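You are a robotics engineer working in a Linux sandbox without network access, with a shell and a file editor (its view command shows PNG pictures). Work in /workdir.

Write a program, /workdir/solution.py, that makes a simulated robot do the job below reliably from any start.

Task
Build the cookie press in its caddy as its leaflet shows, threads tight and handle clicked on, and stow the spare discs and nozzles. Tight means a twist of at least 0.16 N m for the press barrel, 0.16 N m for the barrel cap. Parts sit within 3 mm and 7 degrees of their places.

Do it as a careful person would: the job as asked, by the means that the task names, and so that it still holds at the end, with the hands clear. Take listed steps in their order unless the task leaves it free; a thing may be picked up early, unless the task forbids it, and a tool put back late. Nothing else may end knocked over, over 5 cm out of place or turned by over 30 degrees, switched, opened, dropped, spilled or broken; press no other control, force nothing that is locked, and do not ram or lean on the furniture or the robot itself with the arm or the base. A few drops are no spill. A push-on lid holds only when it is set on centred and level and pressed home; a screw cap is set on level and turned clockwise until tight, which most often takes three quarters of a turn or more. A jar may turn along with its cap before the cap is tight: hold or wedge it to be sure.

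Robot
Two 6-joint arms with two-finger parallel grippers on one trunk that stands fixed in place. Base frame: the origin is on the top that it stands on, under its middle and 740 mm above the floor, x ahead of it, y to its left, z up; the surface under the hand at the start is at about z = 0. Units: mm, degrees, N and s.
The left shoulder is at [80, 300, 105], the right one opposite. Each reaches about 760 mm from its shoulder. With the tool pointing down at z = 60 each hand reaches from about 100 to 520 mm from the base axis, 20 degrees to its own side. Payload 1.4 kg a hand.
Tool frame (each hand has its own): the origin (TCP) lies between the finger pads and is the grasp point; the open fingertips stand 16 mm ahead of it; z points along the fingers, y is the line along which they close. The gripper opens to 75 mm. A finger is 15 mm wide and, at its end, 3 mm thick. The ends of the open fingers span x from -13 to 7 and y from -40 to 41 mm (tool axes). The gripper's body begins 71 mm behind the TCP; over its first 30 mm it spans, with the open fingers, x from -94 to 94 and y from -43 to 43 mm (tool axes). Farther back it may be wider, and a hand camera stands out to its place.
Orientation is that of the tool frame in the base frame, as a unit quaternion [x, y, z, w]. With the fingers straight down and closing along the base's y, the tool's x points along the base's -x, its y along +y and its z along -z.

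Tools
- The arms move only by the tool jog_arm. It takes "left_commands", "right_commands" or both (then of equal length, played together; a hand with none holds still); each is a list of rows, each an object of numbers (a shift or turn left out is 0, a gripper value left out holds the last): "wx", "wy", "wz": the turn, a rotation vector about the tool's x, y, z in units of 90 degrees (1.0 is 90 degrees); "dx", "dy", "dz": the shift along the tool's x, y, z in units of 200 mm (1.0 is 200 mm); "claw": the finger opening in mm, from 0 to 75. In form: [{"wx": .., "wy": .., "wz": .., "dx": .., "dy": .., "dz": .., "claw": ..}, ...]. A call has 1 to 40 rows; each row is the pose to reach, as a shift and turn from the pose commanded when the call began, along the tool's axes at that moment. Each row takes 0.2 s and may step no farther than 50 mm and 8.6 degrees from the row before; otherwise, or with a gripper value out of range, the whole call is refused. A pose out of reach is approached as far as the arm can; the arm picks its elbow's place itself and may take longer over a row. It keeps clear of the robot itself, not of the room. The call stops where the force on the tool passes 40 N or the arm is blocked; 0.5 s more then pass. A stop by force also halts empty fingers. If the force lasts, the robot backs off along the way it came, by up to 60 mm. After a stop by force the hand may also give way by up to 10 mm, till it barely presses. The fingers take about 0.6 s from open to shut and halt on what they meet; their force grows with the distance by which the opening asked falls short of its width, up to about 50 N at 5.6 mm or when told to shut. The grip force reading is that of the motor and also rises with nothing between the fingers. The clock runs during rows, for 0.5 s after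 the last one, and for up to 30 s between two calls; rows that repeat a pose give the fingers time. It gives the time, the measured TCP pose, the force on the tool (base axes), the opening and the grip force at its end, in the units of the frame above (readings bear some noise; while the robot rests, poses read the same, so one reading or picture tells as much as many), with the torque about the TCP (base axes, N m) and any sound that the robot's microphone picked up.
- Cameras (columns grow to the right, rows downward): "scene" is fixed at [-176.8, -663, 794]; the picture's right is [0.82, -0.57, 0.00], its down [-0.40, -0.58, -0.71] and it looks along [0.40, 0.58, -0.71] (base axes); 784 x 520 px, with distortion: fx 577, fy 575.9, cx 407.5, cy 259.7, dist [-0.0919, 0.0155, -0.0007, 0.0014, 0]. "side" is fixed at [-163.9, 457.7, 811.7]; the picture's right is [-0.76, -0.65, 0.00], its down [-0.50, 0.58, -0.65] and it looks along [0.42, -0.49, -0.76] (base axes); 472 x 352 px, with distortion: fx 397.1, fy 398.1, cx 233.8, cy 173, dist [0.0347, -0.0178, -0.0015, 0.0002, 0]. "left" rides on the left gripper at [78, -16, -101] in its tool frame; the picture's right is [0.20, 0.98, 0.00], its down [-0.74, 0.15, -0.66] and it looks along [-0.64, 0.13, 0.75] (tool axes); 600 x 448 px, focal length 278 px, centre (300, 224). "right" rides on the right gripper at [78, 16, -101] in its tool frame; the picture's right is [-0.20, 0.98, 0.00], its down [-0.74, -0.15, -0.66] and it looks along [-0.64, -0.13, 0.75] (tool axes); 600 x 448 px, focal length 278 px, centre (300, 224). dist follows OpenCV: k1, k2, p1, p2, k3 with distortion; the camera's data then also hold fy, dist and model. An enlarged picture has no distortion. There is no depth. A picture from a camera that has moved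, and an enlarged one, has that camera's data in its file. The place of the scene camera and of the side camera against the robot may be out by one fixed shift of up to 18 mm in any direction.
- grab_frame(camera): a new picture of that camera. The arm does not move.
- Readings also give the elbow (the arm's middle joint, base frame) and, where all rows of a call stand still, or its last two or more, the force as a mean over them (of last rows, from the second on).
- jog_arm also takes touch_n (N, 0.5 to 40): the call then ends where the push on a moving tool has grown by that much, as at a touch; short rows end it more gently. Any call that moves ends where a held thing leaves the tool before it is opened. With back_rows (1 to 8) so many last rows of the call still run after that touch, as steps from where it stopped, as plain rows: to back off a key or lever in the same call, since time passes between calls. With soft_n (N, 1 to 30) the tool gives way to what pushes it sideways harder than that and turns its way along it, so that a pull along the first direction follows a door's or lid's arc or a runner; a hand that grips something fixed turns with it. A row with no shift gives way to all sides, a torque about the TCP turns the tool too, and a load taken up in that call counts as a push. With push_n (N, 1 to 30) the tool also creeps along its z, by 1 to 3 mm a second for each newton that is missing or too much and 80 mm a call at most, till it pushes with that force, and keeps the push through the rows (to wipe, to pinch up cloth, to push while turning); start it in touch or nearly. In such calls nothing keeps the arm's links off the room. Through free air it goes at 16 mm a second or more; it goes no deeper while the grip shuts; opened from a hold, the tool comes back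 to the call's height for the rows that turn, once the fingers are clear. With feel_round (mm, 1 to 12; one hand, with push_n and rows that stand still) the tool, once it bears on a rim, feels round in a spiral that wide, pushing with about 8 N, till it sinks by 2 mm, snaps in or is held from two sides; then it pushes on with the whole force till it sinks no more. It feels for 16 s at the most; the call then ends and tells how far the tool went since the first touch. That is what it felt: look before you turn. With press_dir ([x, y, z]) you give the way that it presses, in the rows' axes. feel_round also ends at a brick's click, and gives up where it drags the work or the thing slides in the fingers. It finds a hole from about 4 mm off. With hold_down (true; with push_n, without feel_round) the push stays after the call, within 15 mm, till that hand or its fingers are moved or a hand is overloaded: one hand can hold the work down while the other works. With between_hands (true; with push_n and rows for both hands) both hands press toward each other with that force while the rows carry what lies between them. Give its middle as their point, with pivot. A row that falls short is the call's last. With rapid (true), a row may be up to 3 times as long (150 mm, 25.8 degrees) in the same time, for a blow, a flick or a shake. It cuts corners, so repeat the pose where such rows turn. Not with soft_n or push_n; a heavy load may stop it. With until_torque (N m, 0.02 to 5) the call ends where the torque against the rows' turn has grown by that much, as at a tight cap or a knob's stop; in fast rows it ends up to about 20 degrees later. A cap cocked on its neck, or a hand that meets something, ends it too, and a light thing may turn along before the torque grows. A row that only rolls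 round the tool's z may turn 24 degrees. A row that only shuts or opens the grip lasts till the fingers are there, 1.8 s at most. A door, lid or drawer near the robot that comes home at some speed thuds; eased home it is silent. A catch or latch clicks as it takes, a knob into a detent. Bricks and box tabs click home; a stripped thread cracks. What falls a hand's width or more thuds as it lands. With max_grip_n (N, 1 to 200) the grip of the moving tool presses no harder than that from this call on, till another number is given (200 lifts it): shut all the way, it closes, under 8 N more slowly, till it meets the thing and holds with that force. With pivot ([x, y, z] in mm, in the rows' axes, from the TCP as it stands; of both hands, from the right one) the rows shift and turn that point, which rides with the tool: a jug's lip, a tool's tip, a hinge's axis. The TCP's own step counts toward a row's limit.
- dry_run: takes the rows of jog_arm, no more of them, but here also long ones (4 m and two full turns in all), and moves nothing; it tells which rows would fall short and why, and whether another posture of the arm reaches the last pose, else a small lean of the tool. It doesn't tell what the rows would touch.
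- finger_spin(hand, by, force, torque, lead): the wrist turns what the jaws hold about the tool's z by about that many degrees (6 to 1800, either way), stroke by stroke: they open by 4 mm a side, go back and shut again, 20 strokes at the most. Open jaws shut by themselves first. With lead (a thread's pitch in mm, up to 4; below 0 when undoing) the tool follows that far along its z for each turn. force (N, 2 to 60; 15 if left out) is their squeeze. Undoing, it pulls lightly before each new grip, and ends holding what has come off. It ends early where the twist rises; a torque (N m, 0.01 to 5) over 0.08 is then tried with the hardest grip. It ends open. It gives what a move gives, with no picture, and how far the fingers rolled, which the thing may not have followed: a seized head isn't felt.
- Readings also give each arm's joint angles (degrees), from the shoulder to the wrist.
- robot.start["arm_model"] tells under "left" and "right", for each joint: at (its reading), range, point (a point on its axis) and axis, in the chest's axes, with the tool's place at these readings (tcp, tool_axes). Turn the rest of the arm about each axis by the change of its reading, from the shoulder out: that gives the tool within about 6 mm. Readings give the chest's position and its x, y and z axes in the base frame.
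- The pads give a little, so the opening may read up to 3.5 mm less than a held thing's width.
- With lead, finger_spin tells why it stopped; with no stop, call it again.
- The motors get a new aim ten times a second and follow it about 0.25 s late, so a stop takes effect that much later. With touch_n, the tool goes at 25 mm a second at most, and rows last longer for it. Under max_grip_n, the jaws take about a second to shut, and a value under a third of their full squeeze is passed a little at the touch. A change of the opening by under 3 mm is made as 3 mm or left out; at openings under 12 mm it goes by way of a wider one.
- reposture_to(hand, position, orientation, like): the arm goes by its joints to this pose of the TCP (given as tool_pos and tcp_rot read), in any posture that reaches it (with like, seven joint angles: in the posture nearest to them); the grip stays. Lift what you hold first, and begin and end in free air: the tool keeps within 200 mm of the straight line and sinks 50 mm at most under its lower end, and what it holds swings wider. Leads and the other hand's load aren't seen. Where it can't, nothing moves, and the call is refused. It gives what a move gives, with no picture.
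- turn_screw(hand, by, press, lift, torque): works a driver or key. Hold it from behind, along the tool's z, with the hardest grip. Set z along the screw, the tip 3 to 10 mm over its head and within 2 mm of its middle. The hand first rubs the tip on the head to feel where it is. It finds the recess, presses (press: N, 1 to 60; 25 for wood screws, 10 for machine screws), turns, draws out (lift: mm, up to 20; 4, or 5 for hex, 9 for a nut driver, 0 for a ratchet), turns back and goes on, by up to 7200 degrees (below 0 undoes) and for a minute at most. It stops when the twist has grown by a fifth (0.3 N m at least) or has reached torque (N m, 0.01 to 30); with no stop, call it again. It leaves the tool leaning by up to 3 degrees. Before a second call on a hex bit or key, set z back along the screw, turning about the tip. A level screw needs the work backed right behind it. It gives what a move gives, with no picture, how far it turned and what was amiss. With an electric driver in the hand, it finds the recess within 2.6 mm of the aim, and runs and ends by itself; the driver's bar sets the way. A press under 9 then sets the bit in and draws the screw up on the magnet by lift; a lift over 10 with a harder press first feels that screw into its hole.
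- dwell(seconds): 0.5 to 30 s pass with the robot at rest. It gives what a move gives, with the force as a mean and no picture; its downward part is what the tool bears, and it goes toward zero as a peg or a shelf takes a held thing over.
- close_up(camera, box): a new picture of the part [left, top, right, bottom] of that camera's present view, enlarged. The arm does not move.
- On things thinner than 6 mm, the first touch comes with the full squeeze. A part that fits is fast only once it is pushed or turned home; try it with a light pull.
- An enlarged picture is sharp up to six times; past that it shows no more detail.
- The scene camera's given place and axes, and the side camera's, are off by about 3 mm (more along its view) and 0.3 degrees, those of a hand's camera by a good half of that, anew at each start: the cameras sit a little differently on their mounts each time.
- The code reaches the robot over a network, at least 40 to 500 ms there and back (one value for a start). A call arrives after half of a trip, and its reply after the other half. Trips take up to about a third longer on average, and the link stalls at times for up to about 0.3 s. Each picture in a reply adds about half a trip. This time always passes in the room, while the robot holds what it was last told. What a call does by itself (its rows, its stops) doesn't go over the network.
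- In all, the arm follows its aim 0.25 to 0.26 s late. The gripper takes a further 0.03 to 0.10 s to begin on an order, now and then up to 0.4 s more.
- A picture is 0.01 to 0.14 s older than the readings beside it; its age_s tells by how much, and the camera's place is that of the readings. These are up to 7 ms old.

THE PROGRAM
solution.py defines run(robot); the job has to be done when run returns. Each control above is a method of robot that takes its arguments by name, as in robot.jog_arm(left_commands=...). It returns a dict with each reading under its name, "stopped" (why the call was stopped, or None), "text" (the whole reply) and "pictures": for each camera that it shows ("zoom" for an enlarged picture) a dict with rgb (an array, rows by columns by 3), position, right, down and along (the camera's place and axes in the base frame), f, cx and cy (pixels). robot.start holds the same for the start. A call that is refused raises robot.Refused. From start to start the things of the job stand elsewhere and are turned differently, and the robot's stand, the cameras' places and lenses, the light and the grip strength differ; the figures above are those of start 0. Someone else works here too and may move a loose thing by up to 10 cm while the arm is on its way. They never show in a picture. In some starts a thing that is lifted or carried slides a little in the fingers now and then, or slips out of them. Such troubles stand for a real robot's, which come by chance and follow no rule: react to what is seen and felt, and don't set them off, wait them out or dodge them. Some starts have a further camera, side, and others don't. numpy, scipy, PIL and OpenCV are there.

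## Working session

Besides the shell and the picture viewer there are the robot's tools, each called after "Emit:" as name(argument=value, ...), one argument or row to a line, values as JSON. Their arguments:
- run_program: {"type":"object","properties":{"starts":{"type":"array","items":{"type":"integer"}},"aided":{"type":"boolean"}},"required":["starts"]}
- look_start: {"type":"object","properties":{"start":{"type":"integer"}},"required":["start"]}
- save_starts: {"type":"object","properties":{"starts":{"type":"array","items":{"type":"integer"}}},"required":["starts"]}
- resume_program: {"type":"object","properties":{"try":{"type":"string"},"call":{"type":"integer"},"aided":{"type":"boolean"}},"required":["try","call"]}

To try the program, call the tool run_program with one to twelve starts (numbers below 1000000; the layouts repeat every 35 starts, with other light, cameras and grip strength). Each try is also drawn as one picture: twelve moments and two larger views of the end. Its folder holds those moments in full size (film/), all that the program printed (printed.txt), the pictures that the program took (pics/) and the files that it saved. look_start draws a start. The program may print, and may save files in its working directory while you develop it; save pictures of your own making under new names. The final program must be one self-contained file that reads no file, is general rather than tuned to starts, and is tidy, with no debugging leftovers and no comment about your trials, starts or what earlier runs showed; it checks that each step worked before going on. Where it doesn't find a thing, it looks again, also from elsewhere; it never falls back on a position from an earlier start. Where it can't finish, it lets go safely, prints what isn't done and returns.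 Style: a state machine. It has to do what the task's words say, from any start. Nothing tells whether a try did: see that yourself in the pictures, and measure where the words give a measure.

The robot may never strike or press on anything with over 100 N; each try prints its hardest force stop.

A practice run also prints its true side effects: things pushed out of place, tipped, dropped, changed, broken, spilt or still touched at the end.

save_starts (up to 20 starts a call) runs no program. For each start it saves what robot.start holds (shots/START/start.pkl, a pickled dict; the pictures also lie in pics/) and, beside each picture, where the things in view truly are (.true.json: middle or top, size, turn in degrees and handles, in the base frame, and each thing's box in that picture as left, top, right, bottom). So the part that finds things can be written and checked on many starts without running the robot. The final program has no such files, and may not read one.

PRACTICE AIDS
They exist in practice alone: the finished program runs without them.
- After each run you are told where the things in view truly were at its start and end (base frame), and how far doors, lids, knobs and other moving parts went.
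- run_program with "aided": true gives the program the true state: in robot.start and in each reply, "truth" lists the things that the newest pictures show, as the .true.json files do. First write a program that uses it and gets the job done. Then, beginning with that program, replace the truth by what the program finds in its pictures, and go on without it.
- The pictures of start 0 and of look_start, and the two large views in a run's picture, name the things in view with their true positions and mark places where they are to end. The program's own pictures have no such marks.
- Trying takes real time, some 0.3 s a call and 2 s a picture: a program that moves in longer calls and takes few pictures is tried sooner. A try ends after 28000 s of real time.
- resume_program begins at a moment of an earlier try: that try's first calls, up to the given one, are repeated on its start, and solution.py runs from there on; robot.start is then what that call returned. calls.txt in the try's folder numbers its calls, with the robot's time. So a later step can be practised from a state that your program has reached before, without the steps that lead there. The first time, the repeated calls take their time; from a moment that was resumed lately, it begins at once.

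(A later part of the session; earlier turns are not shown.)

Emit:
run_program(
  starts=[28,29,30,31,32,33,34,6],
  aided=true,
)

```text
start 28: the program ran to its end; ended at 1101 s after 595 calls; force stops 0; side effects: none; picture: runs/036_start28/film.png
truly, at the start (base frame, mm): cookie press caddy middle [309.0, -103.0, 14.0], turned -94.0 degrees; six-sided foot ring middle [444.0, -101.0, 14.0], turned 84.0 degrees; red pattern disc middle [329.0, 141.0, 18.0], turned -94.0 degrees; green pattern disc middle [422.0, 104.0, 26.0], turned -94.0 degrees; blue pattern disc middle [380.0, 167.0, 26.0], turned -94.0 degrees; yellow pattern disc middle [377.0, 107.0, 26.0], turned -94.0 degrees; purple pattern disc middle [425.0, 164.0, 26.0], turned -94.0 degrees; plunger middle [136.0, -353.0, 80.0], turned -140.0 degrees; icing nozzle middle [400.0, 272.0, 20.0], turned 156.0 degrees; icing nozzle middle [191.0, 139.0, 20.0], turned 112.0 degrees; icing nozzle middle [181.0, -56.0, 20.0], turned 15.0 degrees; icing nozzle middle [257.0, 169.0, 20.0], turned -34.0 degrees; press barrel middle [350.0, -359.0, 25.0], turned 131.0 degrees; barrel cap middle [239.0, -337.0, 9.0], turned -108.0 degrees; plunger handle middle [476.0, -381.0, 14.0], turned 0.0 degrees; drilled rail middle [350.0, 390.0, 12.0], turned 0.0 degrees
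truly, at the end (base frame, mm): cookie press caddy middle [308.0, -103.0, 14.0], turned -94.0 degrees; six-sided foot ring middle [309.0, -103.0, 28.0], turned 25.0 degrees; red pattern disc middle [309.0, -103.0, 41.0], turned -126.0 degrees; green pattern disc middle [340.0, 11.0, 34.0], turned -93.0 degrees; blue pattern disc middle [338.0, -42.0, 34.0], turned 86.0 degrees; yellow pattern disc middle [297.0, 14.0, 34.0], turned -94.0 degrees; purple pattern disc middle [294.0, -38.0, 34.0], turned 87.0 degrees; plunger middle [308.0, -103.0, 123.0], turned -67.0 degrees; icing nozzle middle [279.0, -215.0, 34.0], turned 11.0 degrees; icing nozzle middle [282.0, -167.0, 34.0], turned -69.0 degrees; icing nozzle middle [328.0, -170.0, 34.0], turned -23.0 degrees; icing nozzle middle [324.0, -218.0, 34.0], turned -89.0 degrees; press barrel middle [309.0, -103.0, 95.0], turned 160.0 degrees; barrel cap middle [309.0, -103.0, 155.0], turned -35.0 degrees; plunger handle middle [309.0, -103.0, 205.0], turned 51.0 degrees; square post middle [370.0, 470.0, 93.0], turned -90.0 degrees
The press is built and the spare parts are stowed.

start 29: the program ran to its end; ended at 1237 s after 620 calls; force stops 0; side effects: none; picture: runs/036_start29/film.png
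truly, at the start (base frame, mm): cookie press caddy middle [187.0, -131.0, 14.0], turned -97.0 degrees; six-sided foot ring middle [474.0, -290.0, 14.0], turned 170.0 degrees; red pattern disc middle [324.0, 26.0, 18.0], turned -82.0 degrees; green pattern disc middle [423.0, 8.0, 26.0], turned -82.0 degrees; blue pattern disc middle [370.0, 61.0, 26.0], turned -82.0 degrees; yellow pattern disc middle [378.0, 2.0, 26.0], turned -82.0 degrees; purple pattern disc middle [414.0, 68.0, 26.0], turned -82.0 degrees; plunger middle [200.0, -520.0, 80.0], turned -23.0 degrees; icing nozzle middle [483.0, -174.0, 20.0], turned -64.0 degrees; icing nozzle middle [134.0, 195.0, 20.0], turned 0.0 degrees; icing nozzle middle [369.0, 164.0, 20.0], turned 129.0 degrees; icing nozzle middle [314.0, -174.0, 20.0], turned 39.0 degrees; press barrel middle [360.0, -329.0, 25.0], turned 24.0 degrees; barrel cap middle [393.0, -206.0, 9.0], turned -108.0 degrees; plunger handle middle [154.0, -393.0, 14.0], turned -10.0 degrees; square post middle [370.0, 370.0, 93.0], turned -90.0 degrees
truly, at the end (base frame, mm): cookie press caddy middle [187.0, -131.0, 14.0], turned -97.0 degrees; six-sided foot ring middle [187.0, -131.0, 28.0], turned -98.0 degrees; red pattern disc middle [187.0, -131.0, 41.0], turned -37.0 degrees; green pattern disc middle [224.0, -16.0, 34.0], turned -95.0 degrees; blue pattern disc middle [218.0, -69.0, 34.0], turned -97.0 degrees; yellow pattern disc middle [181.0, -10.0, 34.0], turned -97.0 degrees; purple pattern disc middle [174.0, -65.0, 34.0], turned -96.0 degrees; plunger middle [187.0, -131.0, 123.0], turned 84.0 degrees; icing nozzle middle [157.0, -194.0, 34.0], turned 176.0 degrees; icing nozzle middle [197.0, -246.0, 34.0], turned -29.0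 degrees; icing nozzle middle [151.0, -241.0, 34.0], turned -75.0 degrees; icing nozzle middle [203.0, -199.0, 34.0], turned 43.0 degrees; press barrel middle [187.0, -131.0, 95.0], turned -149.0 degrees; barrel cap middle [187.0, -131.0, 155.0], turned -70.0 degrees; plunger handle middle [186.0, -131.0, 205.0], turned 1.0 degrees; square post middle [370.0, 370.0, 93.0], turned -90.0 degrees
Setback: there is no way to take the nozzle part to its place
Setback: there is no way to take the nozzle part to its place
The press is built and the spare parts are stowed.

start 30: the program ran to its end; ended at 1150 s after 464 calls; force stops 0; side effects: none; picture: runs/036_start30/film.png
truly, at the start (base frame, mm): cookie press caddy middle [295.0, -60.0, 14.0], turned -91.0 degrees; six-sided foot ring middle [187.0, -242.0, 14.0], turned -101.0 degrees; red pattern disc middle [324.0, 228.0, 18.0], turned -93.0 degrees; green pattern disc middle [417.0, 191.0, 26.0], turned -93.0 degrees; blue pattern disc middle [375.0, 254.0, 26.0], turned -93.0 degrees; yellow pattern disc middle [372.0, 194.0, 26.0], turned -93.0 degrees; purple pattern disc middle [420.0, 251.0, 26.0], turned -93.0 degrees; plunger middle [116.0, -124.0, 80.0], turned 64.0 degrees; icing nozzle middle [310.0, 362.0, 20.0], turned 34.0 degrees; icing nozzle middle [142.0, 180.0, 20.0], turned -24.0 degrees; icing nozzle middle [184.0, -86.0, 20.0], turned -171.0 degrees; icing nozzle middle [256.0, 291.0, 20.0], turned 128.0 degrees; press barrel middle [366.0, -269.0, 25.0], turned 176.0 degrees; barrel cap middle [413.0, 30.0, 9.0], turned 49.0 degrees; plunger handle middle [404.0, -383.0, 14.0], turned 119.0 degrees; disc drainer middle [369.0, 226.0, 10.0], turned -93.0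 degrees
truly, at the end (base frame, mm): cookie press caddy middle [295.0, -60.0, 14.0], turned -91.0 degrees; six-sided foot ring middle [295.0, -60.0, 28.0], turned -31.0 degrees; red pattern disc middle [297.0, -60.0, 51.0], turned -107.0 degrees; green pattern disc middle [323.0, 58.0, 34.0], turned 89.0 degrees; blue pattern disc middle [321.0, 1.0, 34.0], turned 90.0 degrees; yellow pattern disc middle [278.0, 57.0, 34.0], turned -91.0 degrees; purple pattern disc middle [277.0, 6.0, 34.0], turned 89.0 degrees; plunger middle [116.0, -124.0, 80.0], turned 64.0 degrees; icing nozzle middle [270.0, -174.0, 34.0], turned -64.0 degrees; icing nozzle middle [271.0, -125.0, 34.0], turned -26.0 degrees; icing nozzle middle [318.0, -126.0, 34.0], turned 43.0 degrees; icing nozzle middle [316.0, -175.0, 34.0], turned 43.0 degrees; press barrel middle [366.0, -269.0, 25.0], turned 176.0 degrees; barrel cap middle [413.0, 30.0, 9.0], turned 49.0 degrees; plunger handle middle [404.0, -383.0, 14.0], turned 119.0 degrees; disc drainer middle [367.0, 226.0, 10.0], turned -93.0 degrees
Setback: the nozzle part is not where it was
Setback: the red part is not in its place
Setback: the red part was not gripped
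Setback: the red part is not in its place
Setback: the red part is not in its place
Setback: the red part is not where it was
Setback: the red part is not where it was
Not done: red, barrel, plunger, cap, handle

start 31: the program ran to its end; ended at 1610 s after 671 calls; force stops 0; side effects: none; picture: runs/036_start31/film.png
truly, at the start (base frame, mm): cookie press caddy middle [243.0, -19.0, 14.0], turned -98.0 degrees; six-sided foot ring middle [386.0, -128.0, 14.0], turned -127.0 degrees; red pattern disc middle [258.0, 296.0, 18.0], turned -109.0 degrees; green pattern disc middle [337.0, 234.0, 26.0], turned -109.0 degrees; blue pattern disc middle [314.0, 306.0, 26.0], turned -109.0 degrees; yellow pattern disc middle [294.0, 249.0, 26.0], turned -109.0 degrees; purple pattern disc middle [357.0, 291.0, 26.0], turned -109.0 degrees; plunger middle [323.0, -439.0, 80.0], turned 121.0 degrees; icing nozzle middle [348.0, 399.0, 20.0], turned -36.0 degrees; icing nozzle middle [53.0, 151.0, 20.0], turned 162.0 degrees; icing nozzle middle [245.0, 412.0, 20.0], turned -81.0 degrees; icing nozzle middle [128.0, -98.0, 20.0], turned 134.0 degrees; press barrel middle [375.0, -293.0, 25.0], turned -15.0 degrees; barrel cap middle [387.0, 103.0, 9.0], turned -166.0 degrees; plunger handle middle [242.0, -266.0, 14.0], turned -57.0 degrees; disc drainer middle [300.0, 281.0, 10.0], turned -109.0 degrees
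truly, at the end (base frame, mm): cookie press caddy middle [243.0, -19.0, 14.0], turned -98.0 degrees; six-sided foot ring middle [243.0, -19.0, 28.0], turned -99.0 degrees; red pattern disc middle [243.0, -19.0, 41.0], turned -156.0 degrees; green pattern disc middle [284.0, 96.0, 34.0], turned 82.0 degrees; yellow pattern disc middle [240.0, 99.0, 34.0], turned 82.0 degrees; purple pattern disc middle [232.0, 46.0, 34.0], turned 82.0 degrees; plunger middle [243.0, -19.0, 123.0], turned -153.0 degrees; icing nozzle middle [251.0, -135.0, 34.0], turned -101.0 degrees; icing nozzle middle [10.0, 189.0, 20.0], turned 165.0 degrees; icing nozzle middle [213.0, -82.0, 34.0], turned 173.0 degrees; icing nozzle middle [258.0, -88.0, 34.0], turned 116.0 degrees; press barrel middle [243.0, -19.0, 95.0], turned -121.0 degrees; barrel cap middle [243.0, -19.0, 155.0], turned 166.0 degrees; plunger handle middle [243.0, -19.0, 205.0], turned 16.0 degrees; disc drainer middle [299.0, 281.0, 10.0], turned -109.0 degrees; drilled rail middle [350.0, 490.0, 12.0], turned 0.0 degrees
Setback: the right arm was stopped
Setback: the nozzle part is not where it was
Setback: there is no way to take the nozzle part to its place
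Setback: there is no way to take the nozzle part to its place
Setback: there is no way to take the nozzle part to its place
Setback: there is no way to take the nozzle part to its place
Setback: the left arm was stopped
Setback: there is no way to take the nozzle part to its place
Setback: the left arm was stopped
Setback: the right arm has no free way
Setback: the right arm has no free way
Setback: the left arm was stopped on its way
Setback: the left arm was stopped
Setback: the right arm has no free way
Setback: the left arm was stopped
Not done: nozzle

start 32: the program ran to its end; ended at 1232 s after 650 calls; force stops 0; side effects: none; picture: runs/036_start32/film.png
truly, at the start (base frame, mm): cookie press caddy middle [278.0, -164.0, 14.0], turned -95.0 degrees; six-sided foot ring middle [327.0, 80.0, 14.0], turned -35.0 degrees; red pattern disc middle [343.0, 206.0, 18.0], turned -90.0 degrees; green pattern disc middle [438.0, 175.0, 26.0], turned -89.0 degrees; blue pattern disc middle [393.0, 234.0, 26.0], turned -89.0 degrees; yellow pattern disc middle [393.0, 174.0, 26.0], turned -89.0 degrees; purple pattern disc middle [438.0, 235.0, 26.0], turned -89.0 degrees; plunger middle [514.0, -374.0, 80.0], turned -160.0 degrees; icing nozzle middle [136.0, 154.0, 20.0], turned 7.0 degrees; icing nozzle middle [232.0, 338.0, 20.0], turned -9.0 degrees; icing nozzle middle [543.0, 263.0, 20.0], turned -12.0 degrees; icing nozzle middle [313.0, 393.0, 20.0], turned -141.0 degrees; press barrel middle [506.0, -275.0, 25.0], turned -169.0 degrees; barrel cap middle [182.0, -431.0, 9.0], turned -177.0 degrees; plunger handle middle [91.0, -41.0, 14.0], turned -111.0 degrees; disc drainer middle [388.0, 206.0, 10.0], turned -90.0 degrees
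truly, at the end (base frame, mm): cookie press caddy middle [278.0, -164.0, 14.0], turned -95.0 degrees; six-sided foot ring middle [278.0, -164.0, 28.0], turned -35.0 degrees; red pattern disc middle [279.0, -165.0, 41.0], turned -140.0 degrees; green pattern disc middle [313.0, -49.0, 34.0], turned 86.0 degrees; blue pattern disc middle [308.0, -103.0, 34.0], turned 86.0 degrees; yellow pattern disc middle [269.0, -45.0, 34.0], turned 86.0 degrees; purple pattern disc middle [265.0, -98.0, 34.0], turned 86.0 degrees; plunger middle [278.0, -165.0, 123.0], turned -118.0 degrees; icing nozzle middle [297.0, -232.0, 34.0], turned 28.0 degrees; icing nozzle middle [251.0, -229.0, 34.0], turned -143.0 degrees; icing nozzle middle [293.0, -280.0, 34.0], turned -101.0 degrees; icing nozzle middle [248.0, -276.0, 34.0], turned 87.0 degrees; press barrel middle [278.0, -164.0, 95.0], turned 143.0 degrees; barrel cap middle [278.0, -164.0, 155.0], turned -60.0 degrees; plunger handle middle [278.0, -165.0, 205.0], turned 148.0 degrees; disc drainer middle [387.0, 206.0, 10.0], turned -90.0 degrees
Setback: the right arm was stopped
Setback: there is no way to take the nozzle part to its place
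The press is built and the spare parts are stowed.

start 33: the program ran to its end; ended at 1169 s after 551 calls; force stops 0; side effects: none; picture: runs/036_start33/film.png
truly, at the start (base frame, mm): cookie press caddy middle [300.0, -120.0, 14.0], turned -90.0 degrees; six-sided foot ring middle [427.0, -311.0, 14.0], turned -167.0 degrees; red pattern disc middle [259.0, 195.0, 18.0], turned -95.0 degrees; green pattern disc middle [351.0, 155.0, 26.0], turned -95.0 degrees; blue pattern disc middle [312.0, 219.0, 26.0], turned -95.0 degrees; yellow pattern disc middle [306.0, 159.0, 26.0], turned -95.0 degrees; purple pattern disc middle [357.0, 215.0, 26.0], turned -95.0 degrees; plunger middle [449.0, -434.0, 80.0], turned 22.0 degrees; icing nozzle middle [217.0, -32.0, 20.0], turned 10.0 degrees; icing nozzle middle [304.0, 92.0, 20.0], turned 167.0 degrees; icing nozzle middle [411.0, -65.0, 20.0], turned -4.0 degrees; icing nozzle middle [115.0, -97.0, 20.0], turned -31.0 degrees; press barrel middle [187.0, -252.0, 25.0], turned -62.0 degrees; barrel cap middle [425.0, -163.0, 9.0], turned 89.0 degrees; plunger handle middle [273.0, -446.0, 14.0], turned -93.0 degrees; drilled rail middle [350.0, 390.0, 12.0], turned 0.0 degrees
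truly, at the end (base frame, mm): cookie press caddy middle [300.0, -120.0, 14.0], turned -90.0 degrees; six-sided foot ring middle [300.0, -120.0, 28.0], turned -31.0 degrees; red pattern disc middle [301.0, -120.0, 41.0], turned -122.0 degrees; green pattern disc middle [325.0, 0.0, 34.0], turned 91.0 degrees; blue pattern disc middle [324.0, -54.0, 34.0], turned -90.0 degrees; yellow pattern disc middle [280.0, -4.0, 34.0], turned -89.0 degrees; purple pattern disc middle [280.0, -58.0, 34.0], turned -90.0 degrees; plunger middle [300.0, -120.0, 123.0], turned 79.0 degrees; icing nozzle middle [324.0, -186.0, 34.0], turned -47.0 degrees; icing nozzle middle [278.0, -234.0, 34.0], turned 14.0 degrees; icing nozzle middle [325.0, -234.0, 34.0], turned -30.0 degrees; icing nozzle middle [278.0, -186.0, 34.0], turned -89.0 degrees; press barrel middle [300.0, -120.0, 95.0], turned -145.0 degrees; barrel cap middle [300.0, -120.0, 155.0], turned 61.0 degrees; plunger handle middle [300.0, -120.0, 205.0], turned -31.0 degrees; square post middle [370.0, 470.0, 93.0], turned -90.0 degrees
Setback: the nozzle part is not where it was
The press is built and the spare parts are stowed.

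start 34: the program ran to its end; ended at 1154 s after 577 calls; force stops 0; side effects: none; picture: runs/036_start34/film.png
truly, at the start (base frame, mm): cookie press caddy middle [311.0, -60.0, 14.0], turned -97.0 degrees; six-sided foot ring middle [436.0, -191.0, 14.0], turned 54.0 degrees; red pattern disc middle [295.0, 210.0, 18.0], turned -108.0 degrees; green pattern disc middle [375.0, 150.0, 26.0], turned -108.0 degrees; blue pattern disc middle [352.0, 221.0, 26.0], turned -108.0 degrees; yellow pattern disc middle [333.0, 164.0, 26.0], turned -108.0 degrees; purple pattern disc middle [394.0, 207.0, 26.0], turned -108.0 degrees; plunger middle [122.0, -393.0, 80.0], turned -46.0 degrees; icing nozzle middle [479.0, 301.0, 20.0], turned -162.0 degrees; icing nozzle middle [192.0, 153.0, 20.0], turned 96.0 degrees; icing nozzle middle [209.0, 6.0, 20.0], turned -98.0 degrees; icing nozzle middle [115.0, 84.0, 20.0], turned 176.0 degrees; press barrel middle [389.0, -424.0, 25.0], turned -1.0 degrees; barrel cap middle [123.0, -30.0, 9.0], turned 34.0 degrees; plunger handle middle [332.0, -266.0, 14.0], turned 26.0 degrees; disc drainer middle [338.0, 196.0, 10.0], turned -108.0 degrees
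truly, at the end (base frame, mm): cookie press caddy middle [311.0, -60.0, 14.0], turned -97.0 degrees; red pattern disc middle [310.0, -61.0, 41.0], turned -71.0 degrees; green pattern disc middle [350.0, 55.0, 34.0], turned -97.0 degrees; blue pattern disc middle [342.0, -2.0, 34.0], turned -97.0 degrees; yellow pattern disc middle [306.0, 60.0, 34.0], turned 83.0 degrees; purple pattern disc middle [300.0, 7.0, 34.0], turned 83.0 degrees; plunger middle [310.0, -60.0, 123.0], turned 59.0 degrees; icing nozzle middle [274.0, -170.0, 34.0], turned 123.0 degrees; icing nozzle middle [319.0, -176.0, 34.0], turned -66.0 degrees; icing nozzle middle [326.0, -129.0, 34.0], turned -131.0 degrees; icing nozzle middle [280.0, -123.0, 34.0], turned 147.0 degrees; press barrel middle [311.0, -60.0, 95.0], turned -117.0 degrees; barrel cap middle [311.0, -60.0, 155.0], turned -5.0 degrees; plunger handle middle [310.0, -60.0, 205.0], turned 69.0 degrees; disc drainer middle [338.0, 196.0, 10.0], turned -108.0 degrees; square post middle [370.0, 520.0, 93.0], turned -90.0 degrees
The press is built and the spare parts are stowed.

start 6: the program ran to its end; ended at 1253 s after 633 calls; force stops 0; side effects: none; picture: runs/036_start6/film.png
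truly, at the start (base frame, mm): cookie press caddy middle [337.0, -72.0, 14.0], turned 17.0 degrees; six-sided foot ring middle [267.0, -498.0, 14.0], turned -97.0 degrees; red pattern disc middle [338.0, 190.0, 18.0], turned -88.0 degrees; green pattern disc middle [434.0, 162.0, 26.0], turned -88.0 degrees; blue pattern disc middle [387.0, 220.0, 26.0], turned -88.0 degrees; yellow pattern disc middle [389.0, 160.0, 26.0], turned -88.0 degrees; purple pattern disc middle [432.0, 222.0, 26.0], turned -88.0 degrees; plunger middle [431.0, -233.0, 80.0], turned -56.0 degrees; icing nozzle middle [411.0, 52.0, 20.0], turned -19.0 degrees; icing nozzle middle [291.0, 95.0, 20.0], turned -46.0 degrees; icing nozzle middle [615.0, 175.0, 20.0], turned -92.0 degrees; icing nozzle middle [114.0, -1.0, 20.0], turned 167.0 degrees; press barrel middle [179.0, -232.0, 25.0], turned 121.0 degrees; barrel cap middle [529.0, -371.0, 9.0], turned 146.0 degrees; plunger handle middle [192.0, -415.0, 14.0], turned 119.0 degrees; disc drainer middle [383.0, 192.0, 10.0], turned -88.0 degrees
truly, at the end (base frame, mm): cookie press caddy middle [337.0, -72.0, 14.0], turned 17.0 degrees; six-sided foot ring middle [337.0, -72.0, 28.0], turned -44.0 degrees; red pattern disc middle [337.0, -71.0, 41.0], turned -125.0 degrees; green pattern disc middle [217.0, -85.0, 34.0], turned 18.0 degrees; blue pattern disc middle [270.0, -68.0, 34.0], turned 18.0 degrees; yellow pattern disc middle [231.0, -126.0, 34.0], turned -162.0 degrees; purple pattern disc middle [280.0, -110.0, 34.0], turned 17.0 degrees; plunger middle [336.0, -72.0, 123.0], turned -28.0 degrees; icing nozzle middle [392.0, -29.0, 34.0], turned -34.0 degrees; icing nozzle middle [407.0, -73.0, 34.0], turned -70.0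 degrees; icing nozzle middle [452.0, -59.0, 34.0], turned -97.0 degrees; icing nozzle middle [438.0, -15.0, 34.0], turned 119.0 degrees; press barrel middle [337.0, -72.0, 95.0], turned 138.0 degrees; barrel cap middle [337.0, -72.0, 155.0], turned -167.0 degrees; plunger handle middle [336.0, -72.0, 205.0], turned -119.0 degrees; square post middle [370.0, 520.0, 93.0], turned -90.0 degrees
Setback: there is no way to take the nozzle part to its place
Setback: there is no way to take the nozzle part to its place
Setback: there is no way to take the nozzle part to its place
Setback: the left arm cannot reach there
Setback: the nozzle part is not where it was
The press is built and the spare parts are stowed.
```

```bash
cd /workdir; ls; wc -l src/*; cat dev/lg.sh; ls -d */ | head -50
```

```text
dev
pics
runs
shots
solution.py
src
start0
    89 src/a_geom.py
   395 src/b_vision.py
   146 src/c_shapes.py
   276 src/d_arm.py
   298 src/e_world.py
   134 src/f_plan.py
   250 src/g_sight.py
   619 src/h_job.py
  2207 total
#!/bin/bash
# lg.sh run from to [width] : compact log
grep -v -E 'spot|calibrate|CHECKP|== (choose|release|grasp|check|insert|bring|approach|recover|stroke|swing_back|start_screwing|fasten)|refit caddy m=0.[5-9]' /workdir/runs/$1/log.txt | awk -v f=${2:-0} -v t=${3:-99999} '$1>=f && $1<=t' | sed 's/  */ /g; s/\[ /[/g; s/ t=[^ ]* real=[0-9]*//; s/-0\.\([] ]\)/0\1/g; s/\.\([] ]\)/\1/g; s/Setback: //' | uniq | cut -c1-${4:-140}
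dev/
pics/
runs/
shots/
src/
start0/
```

```bash
cd /workdir; cat src/a_geom.py src/d_arm.py
```

```text
"""Builds the cookie press in its caddy and stows the spare discs and nozzles.

Lengths are in mm, angles in degrees and poses are 4 x 4 matrices in the base frame.
Things are found by fitting their edges in the pictures; the job itself is the state
machine in class Job at the end of this file.
"""
from collections import namedtuple

import cv2
import numpy as np
from scipy import ndimage
from scipy.sparse.csgraph import dijkstra
from scipy.spatial import ConvexHull
from scipy.spatial.transform import Rotation

# ---------------------------------------------------------------- poses

X, Y, Z = 0, 1, 2


def shift(x=0.0, y=0.0, z=0.0):
    offset = np.stack(np.broadcast_arrays(x, y, z), -1)
    pose = np.tile(np.eye(4), offset.shape[:-1] + (1, 1))
    pose[..., :3, 3] = offset
    return pose


def turn(axis, angle):
    angle = np.radians(angle)
    a, b = (axis + 1) % 3, (axis + 2) % 3
    pose = np.tile(np.eye(4), np.shape(angle) + (1, 1))
    pose[..., a, a] = pose[..., b, b] = np.cos(angle)
    pose[..., b, a], pose[..., a, b] = np.sin(angle), -np.sin(angle)
    return pose


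def frame(axes, origin):
    pose = np.eye(4)
    left, _, right = np.linalg.svd(axes)
    pose[:3, :3], pose[:3, 3] = left @ right, origin
    return pose


def invert(pose):
    return np.linalg.inv(pose)


def carry(pose, points):
    """The points of a frame, told in the frame that the pose is given in."""
    return np.asarray(points, float) @ np.swapaxes(pose[..., :3, :3], -1, -2) + pose[..., None, :3, 3]


def nudge(pose, twist):
    """Shifts the pose by twist[:3] and turns it about its origin by twist[3:]."""
    moved = pose.copy()
    moved[:3, :3] = Rotation.from_rotvec(np.radians(twist[3:])).as_matrix() @ pose[:3, :3]
    moved[:3, 3] += twist[:3]
    return moved


def twist_between(start, end):
    spin = Rotation.from_matrix(end[:3, :3] @ start[:3, :3].T).as_rotvec()
    return np.r_[end[:3, 3] - start[:3, 3], np.degrees(spin)]


def length(vector):
    return np.linalg.norm(vector, axis=-1)


def unit(vector):
    return vector / np.maximum(length(vector), 1e-9)[..., None]


def angle_between(a, b):
    return np.degrees(np.arccos(np.clip((unit(a) * unit(b)).sum(-1), -1, 1)))


def heading(vector):
    return np.degrees(np.arctan2(vector[..., 1], vector[..., 0]))


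def wrap(angle, period=360.0):
    return (angle + period / 2) % period - period / 2


def grid(*axes):
    return np.stack(np.meshgrid(*axes, indexing='ij'), -1).reshape(-1, len(axes))


# ---------------------------------------------------------------- an arm and its model

UPPER_ARM, FOREARM, FOREARM_BEND, WRIST = 264.0, 252.24, 13.76, 74.0
FLANGE = shift(44, 0, 166)
FOOT_BOX = (36, 100, 50)
JOINT_LOW = np.array([-148, -88, 2, -88, 2, -118.0])
JOINT_HIGH = np.array([173, 118, 175, 88, 178, 118.0])
JOINT_STIFFNESS = np.array([80, 80, 80, 10, 10, 10.0])
REST = np.array([0, -30, 85, 80, 90, 0.0])
LINK_MASSES = ((1, 1.24, (0, 0, 132)), (2, 0.85, (-30, 0, 122)), (3, 0.46, (0, 0, 37)), (4, 0.35, (0, 0, 5)),
               (5, 0.7, (-39, 0, -96)))

# What the readings don't know: joint offsets, joint give under weight (degrees per N m),
# and a twist each at the arm's foot and at its tool.
ERROR_GUESS = np.r_[np.zeros(6), 0, 0.05, 0.05, 0.5, 1.4, 0, 0, 0, 0, 0, -1.43, 0, np.zeros(6)]
ERROR_SPREAD = np.r_[1.5, 1.5, 1.5, 3, 3, 3, 1e-3, 0.03, 0.05, 0.25, 0.6, 1e-3,
                     3, 3, 1.5, 0.3, 0.3, 1e-3, 2, 2, 3, 0.3, 0.3, 1e-3]


def chain(side, angles):
    """The frames of the six links, the last being the tool's."""
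    q = np.moveaxis(np.asarray(angles, float), -1, 0)
    links = [shift(60, side * 300, 104.8) @ turn(Z, -side * q[0]) @ shift(20)]
    links.append(links[-1] @ turn(Y, q[1]))
    links.append(links[-1] @ shift(z=UPPER_ARM) @ turn(Y, q[2]))
    links.append(links[-1] @ shift(*turn(Y, -FOREARM_BEND)[:3, 2] * FOREARM) @ turn(Y, q[3]))
    links.append(links[-1] @ shift(z=WRIST) @ turn(X, -side * (q[4] - 90)))
    links.append(links[-1] @ turn(Z, -side * q[5]) @ FLANGE)
    return np.stack(links, -3)


def unchain(side, tool):
    """The joint angles for poses of the tool; NaN where a pose is out of reach."""
    wrist = (tool @ invert(FLANGE))[..., :3, 3] - [60, side * 300, 104.8]
    swing = heading(wrist)
    local = turn(Z, -swing) @ tool
    pitch = wrap(np.degrees(np.arctan2(local[..., 0, 2], local[..., 2, 2])) - 120) + 120
    lean = -np.degrees(np.arcsin(np.clip(local[..., 1, 2], -1, 1)))
    roll = heading((turn(X, -lean) @ turn(Y, -pitch) @ local)[..., 0])
    out = length(wrist[..., :2]) - 20 - WRIST * np.sin(np.radians(pitch))
    up = wrist[..., 2] - WRIST * np.cos(np.radians(pitch))
    cosine = (out ** 2 + up ** 2 - UPPER_ARM ** 2 - FOREARM ** 2) / (2 * UPPER_ARM * FOREARM)
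    bend = np.arccos(np.where(np.abs(cosine) <= 1, cosine, np.nan))
    shoulder = np.degrees(np.arctan2(out, up) - np.arctan2(FOREARM * np.sin(bend), UPPER_ARM + FOREARM * cosine))
    elbow = np.degrees(bend) + FOREARM_BEND
    return np.stack([-side * swing, shoulder, elbow, pitch - shoulder - elbow, 90 - side * lean, -side * roll], -1)


def joint_axes(side, links):
    """A point on each joint's axis and the axis itself."""
    points = links[..., :3, 3][..., [0, 1, 2, 3, 4, 4], :]
    points[..., 0, :] = 60, side * 300, 0
    axes = [-side * links[..., 0, :3, 2], *(links[..., i, :3, 1] for i in (1, 2, 3)),
            -side * links[..., 4, :3, 0], -side * links[..., 5, :3, 2]]
    return points, np.stack(axes, -2)


def weight_torques(side, angles):
    links = chain(side, angles)
    points, axes = joint_axes(side, links)
    torques = np.zeros(np.shape(angles))
    for link, mass, centre in LINK_MASSES:
        lever = carry(links[..., link, :, :], [centre]) - points
        torques += (np.cross(lever, [0, 0, -9.81e-3 * mass]) * axes).sum(-1) * (np.arange(6) <= link)
    return torques


def joint_room(angles):
    """Degrees to the nearest joint limit; negative for angles that can't be had."""
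    return np.nan_to_num(np.minimum(angles - JOINT_LOW, JOINT_HIGH - angles).min(-1), nan=-99)


def sphere_table(side):
    """Rows of (link, x, y, z, radius, margin, jaw); jaw tells which way a sphere goes as the fingers open."""
    rows = [(0, -20, 0, z, 48, 10, 0) for z in (-85, -45)] + [(0, -5, 0, 0, 52, 10, 0)]
    rows += [(1, 0, 0, z, 36, 15, 0) for z in range(50, 240, 36)] + [(2, -15, 0, 5, 54, 15, 0)]
    rows += [(2, -60, 0, z, 36, 15, 0) for z in range(25, 246, 44)]
    rows += [(3, 0, 0, 10, 42, 12, 0), (3, -45, 0, 50, 44, 12, 0), (4, 0, 0, 5, 40, 12, 0)]
    rows += [(5, -44, 0, z, 36, 10, 0) for z in (-140, -110)]
    rows += [(5, x, y, -80, 20, 6, 0) for x in (-76, -44, -12) for y in (-28, 0, 28)]
    rows += [(5, x, -0.2 * side * x, 0.3 * x - 140, 12, 8, 0) for x in (0, 20, 40, 60)]
    rows += [(5, 82, -16 * side, -107, 23, 8, 0)]
    for z, back, radius, count, margin in ((14.5, -6.5, 1.5, 3, 0.5), (8, -12, 1.8, 4, 1), (0, -18, 2.3, 4, 1.5),
                                           (-10, -26, 3.3, 4, 2), (-21, -37, 5.5, 4, 2), (-34, -49, 8, 4, 3),
                                           (-48, -66, 11, 4, 3), (-61, -92, 13, 4, 4)):
        rows += [(5, x, jaw * radius, z, radius, margin, jaw)
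                 for x in np.linspace(back + radius, 7 - radius, count) for jaw in (1, -1)]
    return np.array(rows, float)


class Setback(Exception):
    """A step did not work out; the job thinks again."""


def read_pose(reading, name):
    return frame(Rotation.from_quat(reading[name + '_tcp_rot']).as_matrix(), reading[name + '_tool_pos'])


def camera_pose(picture):
    return frame(np.array([picture['right'], picture['down'], picture['along']]).T, picture['position'])


def zoom_box(view, points, most=5.0):
    """The part of a view, as close_up takes it, that holds these points."""
    pixels = np.clip(view.project(points), 0, view.size)
    low, high = pixels.min(0), pixels.max(0)
    half = view.size / 2 * np.clip(((high - low) / view.size).max(), 1 / most, 1)
    middle = np.clip((low + high) / 2, half, view.size - half)
    return np.r_[middle - half, middle + half].tolist()


class Arm:
    """One arm. Joint angles are those that it reads; poses are where the tool truly is."""

    def __init__(self, robot, name, side):
        self.robot, self.name, self.side = robot, name, side
        self.errors = ERROR_GUESS.copy()
        self.spheres = sphere_table(side)
        self.load, self.in_step, self.troubles, self.sounds = None, False, [], ''
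        self.take(robot.start)
        self.goal = self.aim = self.angles
        self.picture = robot.start['pictures'][name]
        self.mount = invert(read_pose(robot.start, name)) @ camera_pose(self.picture)
        fingers = align(fingers_shape(self.opening), np.eye(4), [View(self.picture, self.mount)], [], np.eye(4),
                        (2, 2, 2, 0.15, 0.15, 0.15), widths=(6, 4, 2.5, 1.5, 1))
        self.lens = invert(fingers.pose) @ self.mount if fingers.match > 0.5 else self.mount

    def take(self, reading):
        self.angles = unchain(self.side, read_pose(reading, self.name))
        self.opening = reading[self.name + '_opening']
        self.sounds += str(reading.get('heard') or '')
        self.reading = reading

    def slack(self, angles, errors):
        return errors[:6] + errors[6:12] * weight_torques(self.side, angles)

    def ends(self, errors):
        foot = shift(60, self.side * 300)
        return nudge(foot, errors[12:18]) @ invert(foot), nudge(np.eye(4), errors[18:])

    def links(self, angles, errors=None):
        errors = self.errors if errors is None else errors
        foot, tip = self.ends(errors)
        links = foot @ chain(self.side, angles + self.slack(angles, errors))
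        links[..., 5, :, :] = links[..., 5, :, :] @ tip
        return links

    def tool(self, angles=None, errors=None):
        return self.links(self.angles if angles is None else angles, errors)[..., 5, :, :]

    def solve(self, tool):
        foot, tip = self.ends(self.errors)
        true = unchain(self.side, invert(foot) @ tool @ invert(tip))
        return true - self.slack(true - self.slack(true, self.errors), self.errors)

    def body(self, links, opening):
        """The middles of the spheres that make up the arm."""
        local = self.spheres[:, 1:4] + self.spheres[:, 6:] * [0, opening / 2, 0]
        return np.concatenate([carry(links[..., i, :, :], local[self.spheres[:, 0] == i]) for i in range(6)], -2)

    def photo(self, points=None, most=5.0):
        """A new picture of the hand's camera, enlarged on the points if there are any, and the camera's pose."""
        if points is None:
            picture = self.robot.grab_frame(camera=self.name)['pictures'][self.name]
        else:
            box = zoom_box(View(self.picture, self.tool() @ self.lens), points, most)
            picture = self.robot.close_up(camera=self.name, box=box)['pictures']['zoom']
        self.angles = unchain(self.side, camera_pose(picture) @ invert(self.mount))
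        return picture, self.tool() @ self.lens

    def look(self, points, most=5.0):
        return View(*self.photo(points, most))

    def fingers(self):
        return fingers_shape(self.opening), self.tool()

    def get_in_step(self):
        """Makes the commanded pose known again, as a stopped call leaves it open."""
        pose = chain(self.side, self.angles)[5]
        try:
            self.take(self.robot.reposture_to(hand=self.name, position=pose[:3, 3].tolist(),
                                              orientation=Rotation.from_matrix(pose[:3, :3]).as_quat().tolist()))
        except self.robot.Refused:
            return
        self.goal = self.aim = unchain(self.side, pose)
        self.in_step = True

    def send(self, path, claw=None, **options):
        """Commands the joint angles row by row; tells whether they all ran."""
        path = np.vstack([np.linspace(start, end, 2 + int(self.strides(start, end, 48, 8.4)))[1:]
                          for start, end in zip([self.aim, *path], path)])
        for first in range(0, len(path), 40):
            part = path[first:first + 40]
            steps = invert(chain(self.side, self.aim)[5]) @ chain(self.side, part)[:, 5]
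            rows = [dict(zip(('dx', 'dy', 'dz', 'wx', 'wy', 'wz'),
                             (twist_between(np.eye(4), step) / np.repeat([200, 90], 3)).tolist())) for step in steps]
            if claw is not None:
                rows = [dict(row, claw=float(claw)) for row in rows]
            self.take(self.robot.jog_arm(**{self.name + '_commands': rows}, **options))
            self.aim = part[-1]
            if self.reading['stopped'] or any('out of reach' in key for key in self.reading):
                self.goal = self.aim = self.angles
                self.in_step = False
                return False
        return True

    def strides(self, start, end, pace, swivel):
        """How many rows a straight joint move takes, if the tool may shift and turn that much in each."""
        tools = chain(self.side, np.linspace(start, end, 13))[:, 5]
        steps = invert(tools[:-1]) @ tools[1:]
        turns = np.degrees(Rotation.from_matrix(steps[:, :3, :3]).magnitude())
        return 12 * max(length(steps[:, :3, 3]).max() / pace, turns.max() / swivel)

    def paced(self, corners, pace):
        """Rows along straight joint moves through the corners, easing in and out of each."""
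        rows = []
        for start, end in zip(corners, corners[1:]):
            share = np.linspace(0, 1, 2 + int(1.3 * self.strides(start, end, pace, 8)))[1:]
            rows += list(start + (end - start) * (share - 0.04 * np.sin(2 * np.pi * share))[:, None])
        return rows

    def follow(self, corners, claw=None):
        pace = 30 if self.load else 45
        if not self.send(self.paced([self.aim] + list(corners), pace) + [corners[-1]] * 2, claw):
            raise Setback(f'the {self.name} arm was stopped on its way')
        self.goal = self.aim

    def glide(self, tool, pace=12.0):
        """Moves the tool straight to a pose, keeping the lead that the command has over the goal."""
        start = self.tool(self.goal)
        twist = twist_between(start, tool)
        count = int(np.ceil(max(length(twist[:3]) / pace, length(twist[3:]) / 5, 1)))
        self.pass_through([nudge(start, twist * k / count) for k in range(1, count + 1)])

    def stir(self, tool, radius):
        """Circles out from a pose and back in, so that a part that has caught on a rim slips in."""
        share = np.linspace(0, 1, 25)
        offsets = radius * np.sin(np.pi * share)[:, None] * turn(Z, 1080 * share)[:, :3, X]
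        self.pass_through(shift(*offsets.T) @ tool)

    def pass_through(self, tools):
        path = self.solve(np.array([*tools, tools[-1]]))
        if joint_room(path).min() < -4:
            raise Setback(f'the {self.name} arm cannot reach there')
        path = self.within_limits(path)
        if not self.send(self.within_limits(path + self.aim - self.goal)):
            raise Setback(f'the {self.name} arm was stopped')
        self.goal = path[-1]

    def within_limits(self, angles):
        return np.clip(angles, JOINT_LOW + 0.1, JOINT_HIGH - 0.1)

    def settle(self, tool, pace=12.0, weights=(1, 1, 0.5, 1.5, 1.5, 1.5), within=0.7):
        """Glides to a pose in free air, then leads the command until the readings agree with it."""
        self.glide(tool, pace)
        for _ in range(3):
            here = self.tool()
            miss = twist_between(here, tool)
            if length(miss * weights) < within:
                break
            lead = self.solve(nudge(here, 0.9 * miss * np.sign(weights))) - self.angles
            aim = self.goal + np.clip(self.aim + lead - self.goal, -1.5, 1.5)
            if not self.send(self.within_limits([aim, aim])):
                raise Setback(f'the {self.name} arm was stopped')

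    def lead_for(self, force):
        """How far the command must lead the soft joints for the tool to push with that force."""
        links = chain(self.side, self.angles)
        points, axes = joint_axes(self.side, links)
        return np.degrees((axes * np.cross((links[5, :3, 3] - points) / 1000, force)).sum(1) / JOINT_STIFFNESS)

    def set_jaws(self, opening, rows=4, **options):
        if not self.send([self.aim] * rows, opening, **options):
            raise Setback(f'the {self.name} hand met something as its fingers moved')
```

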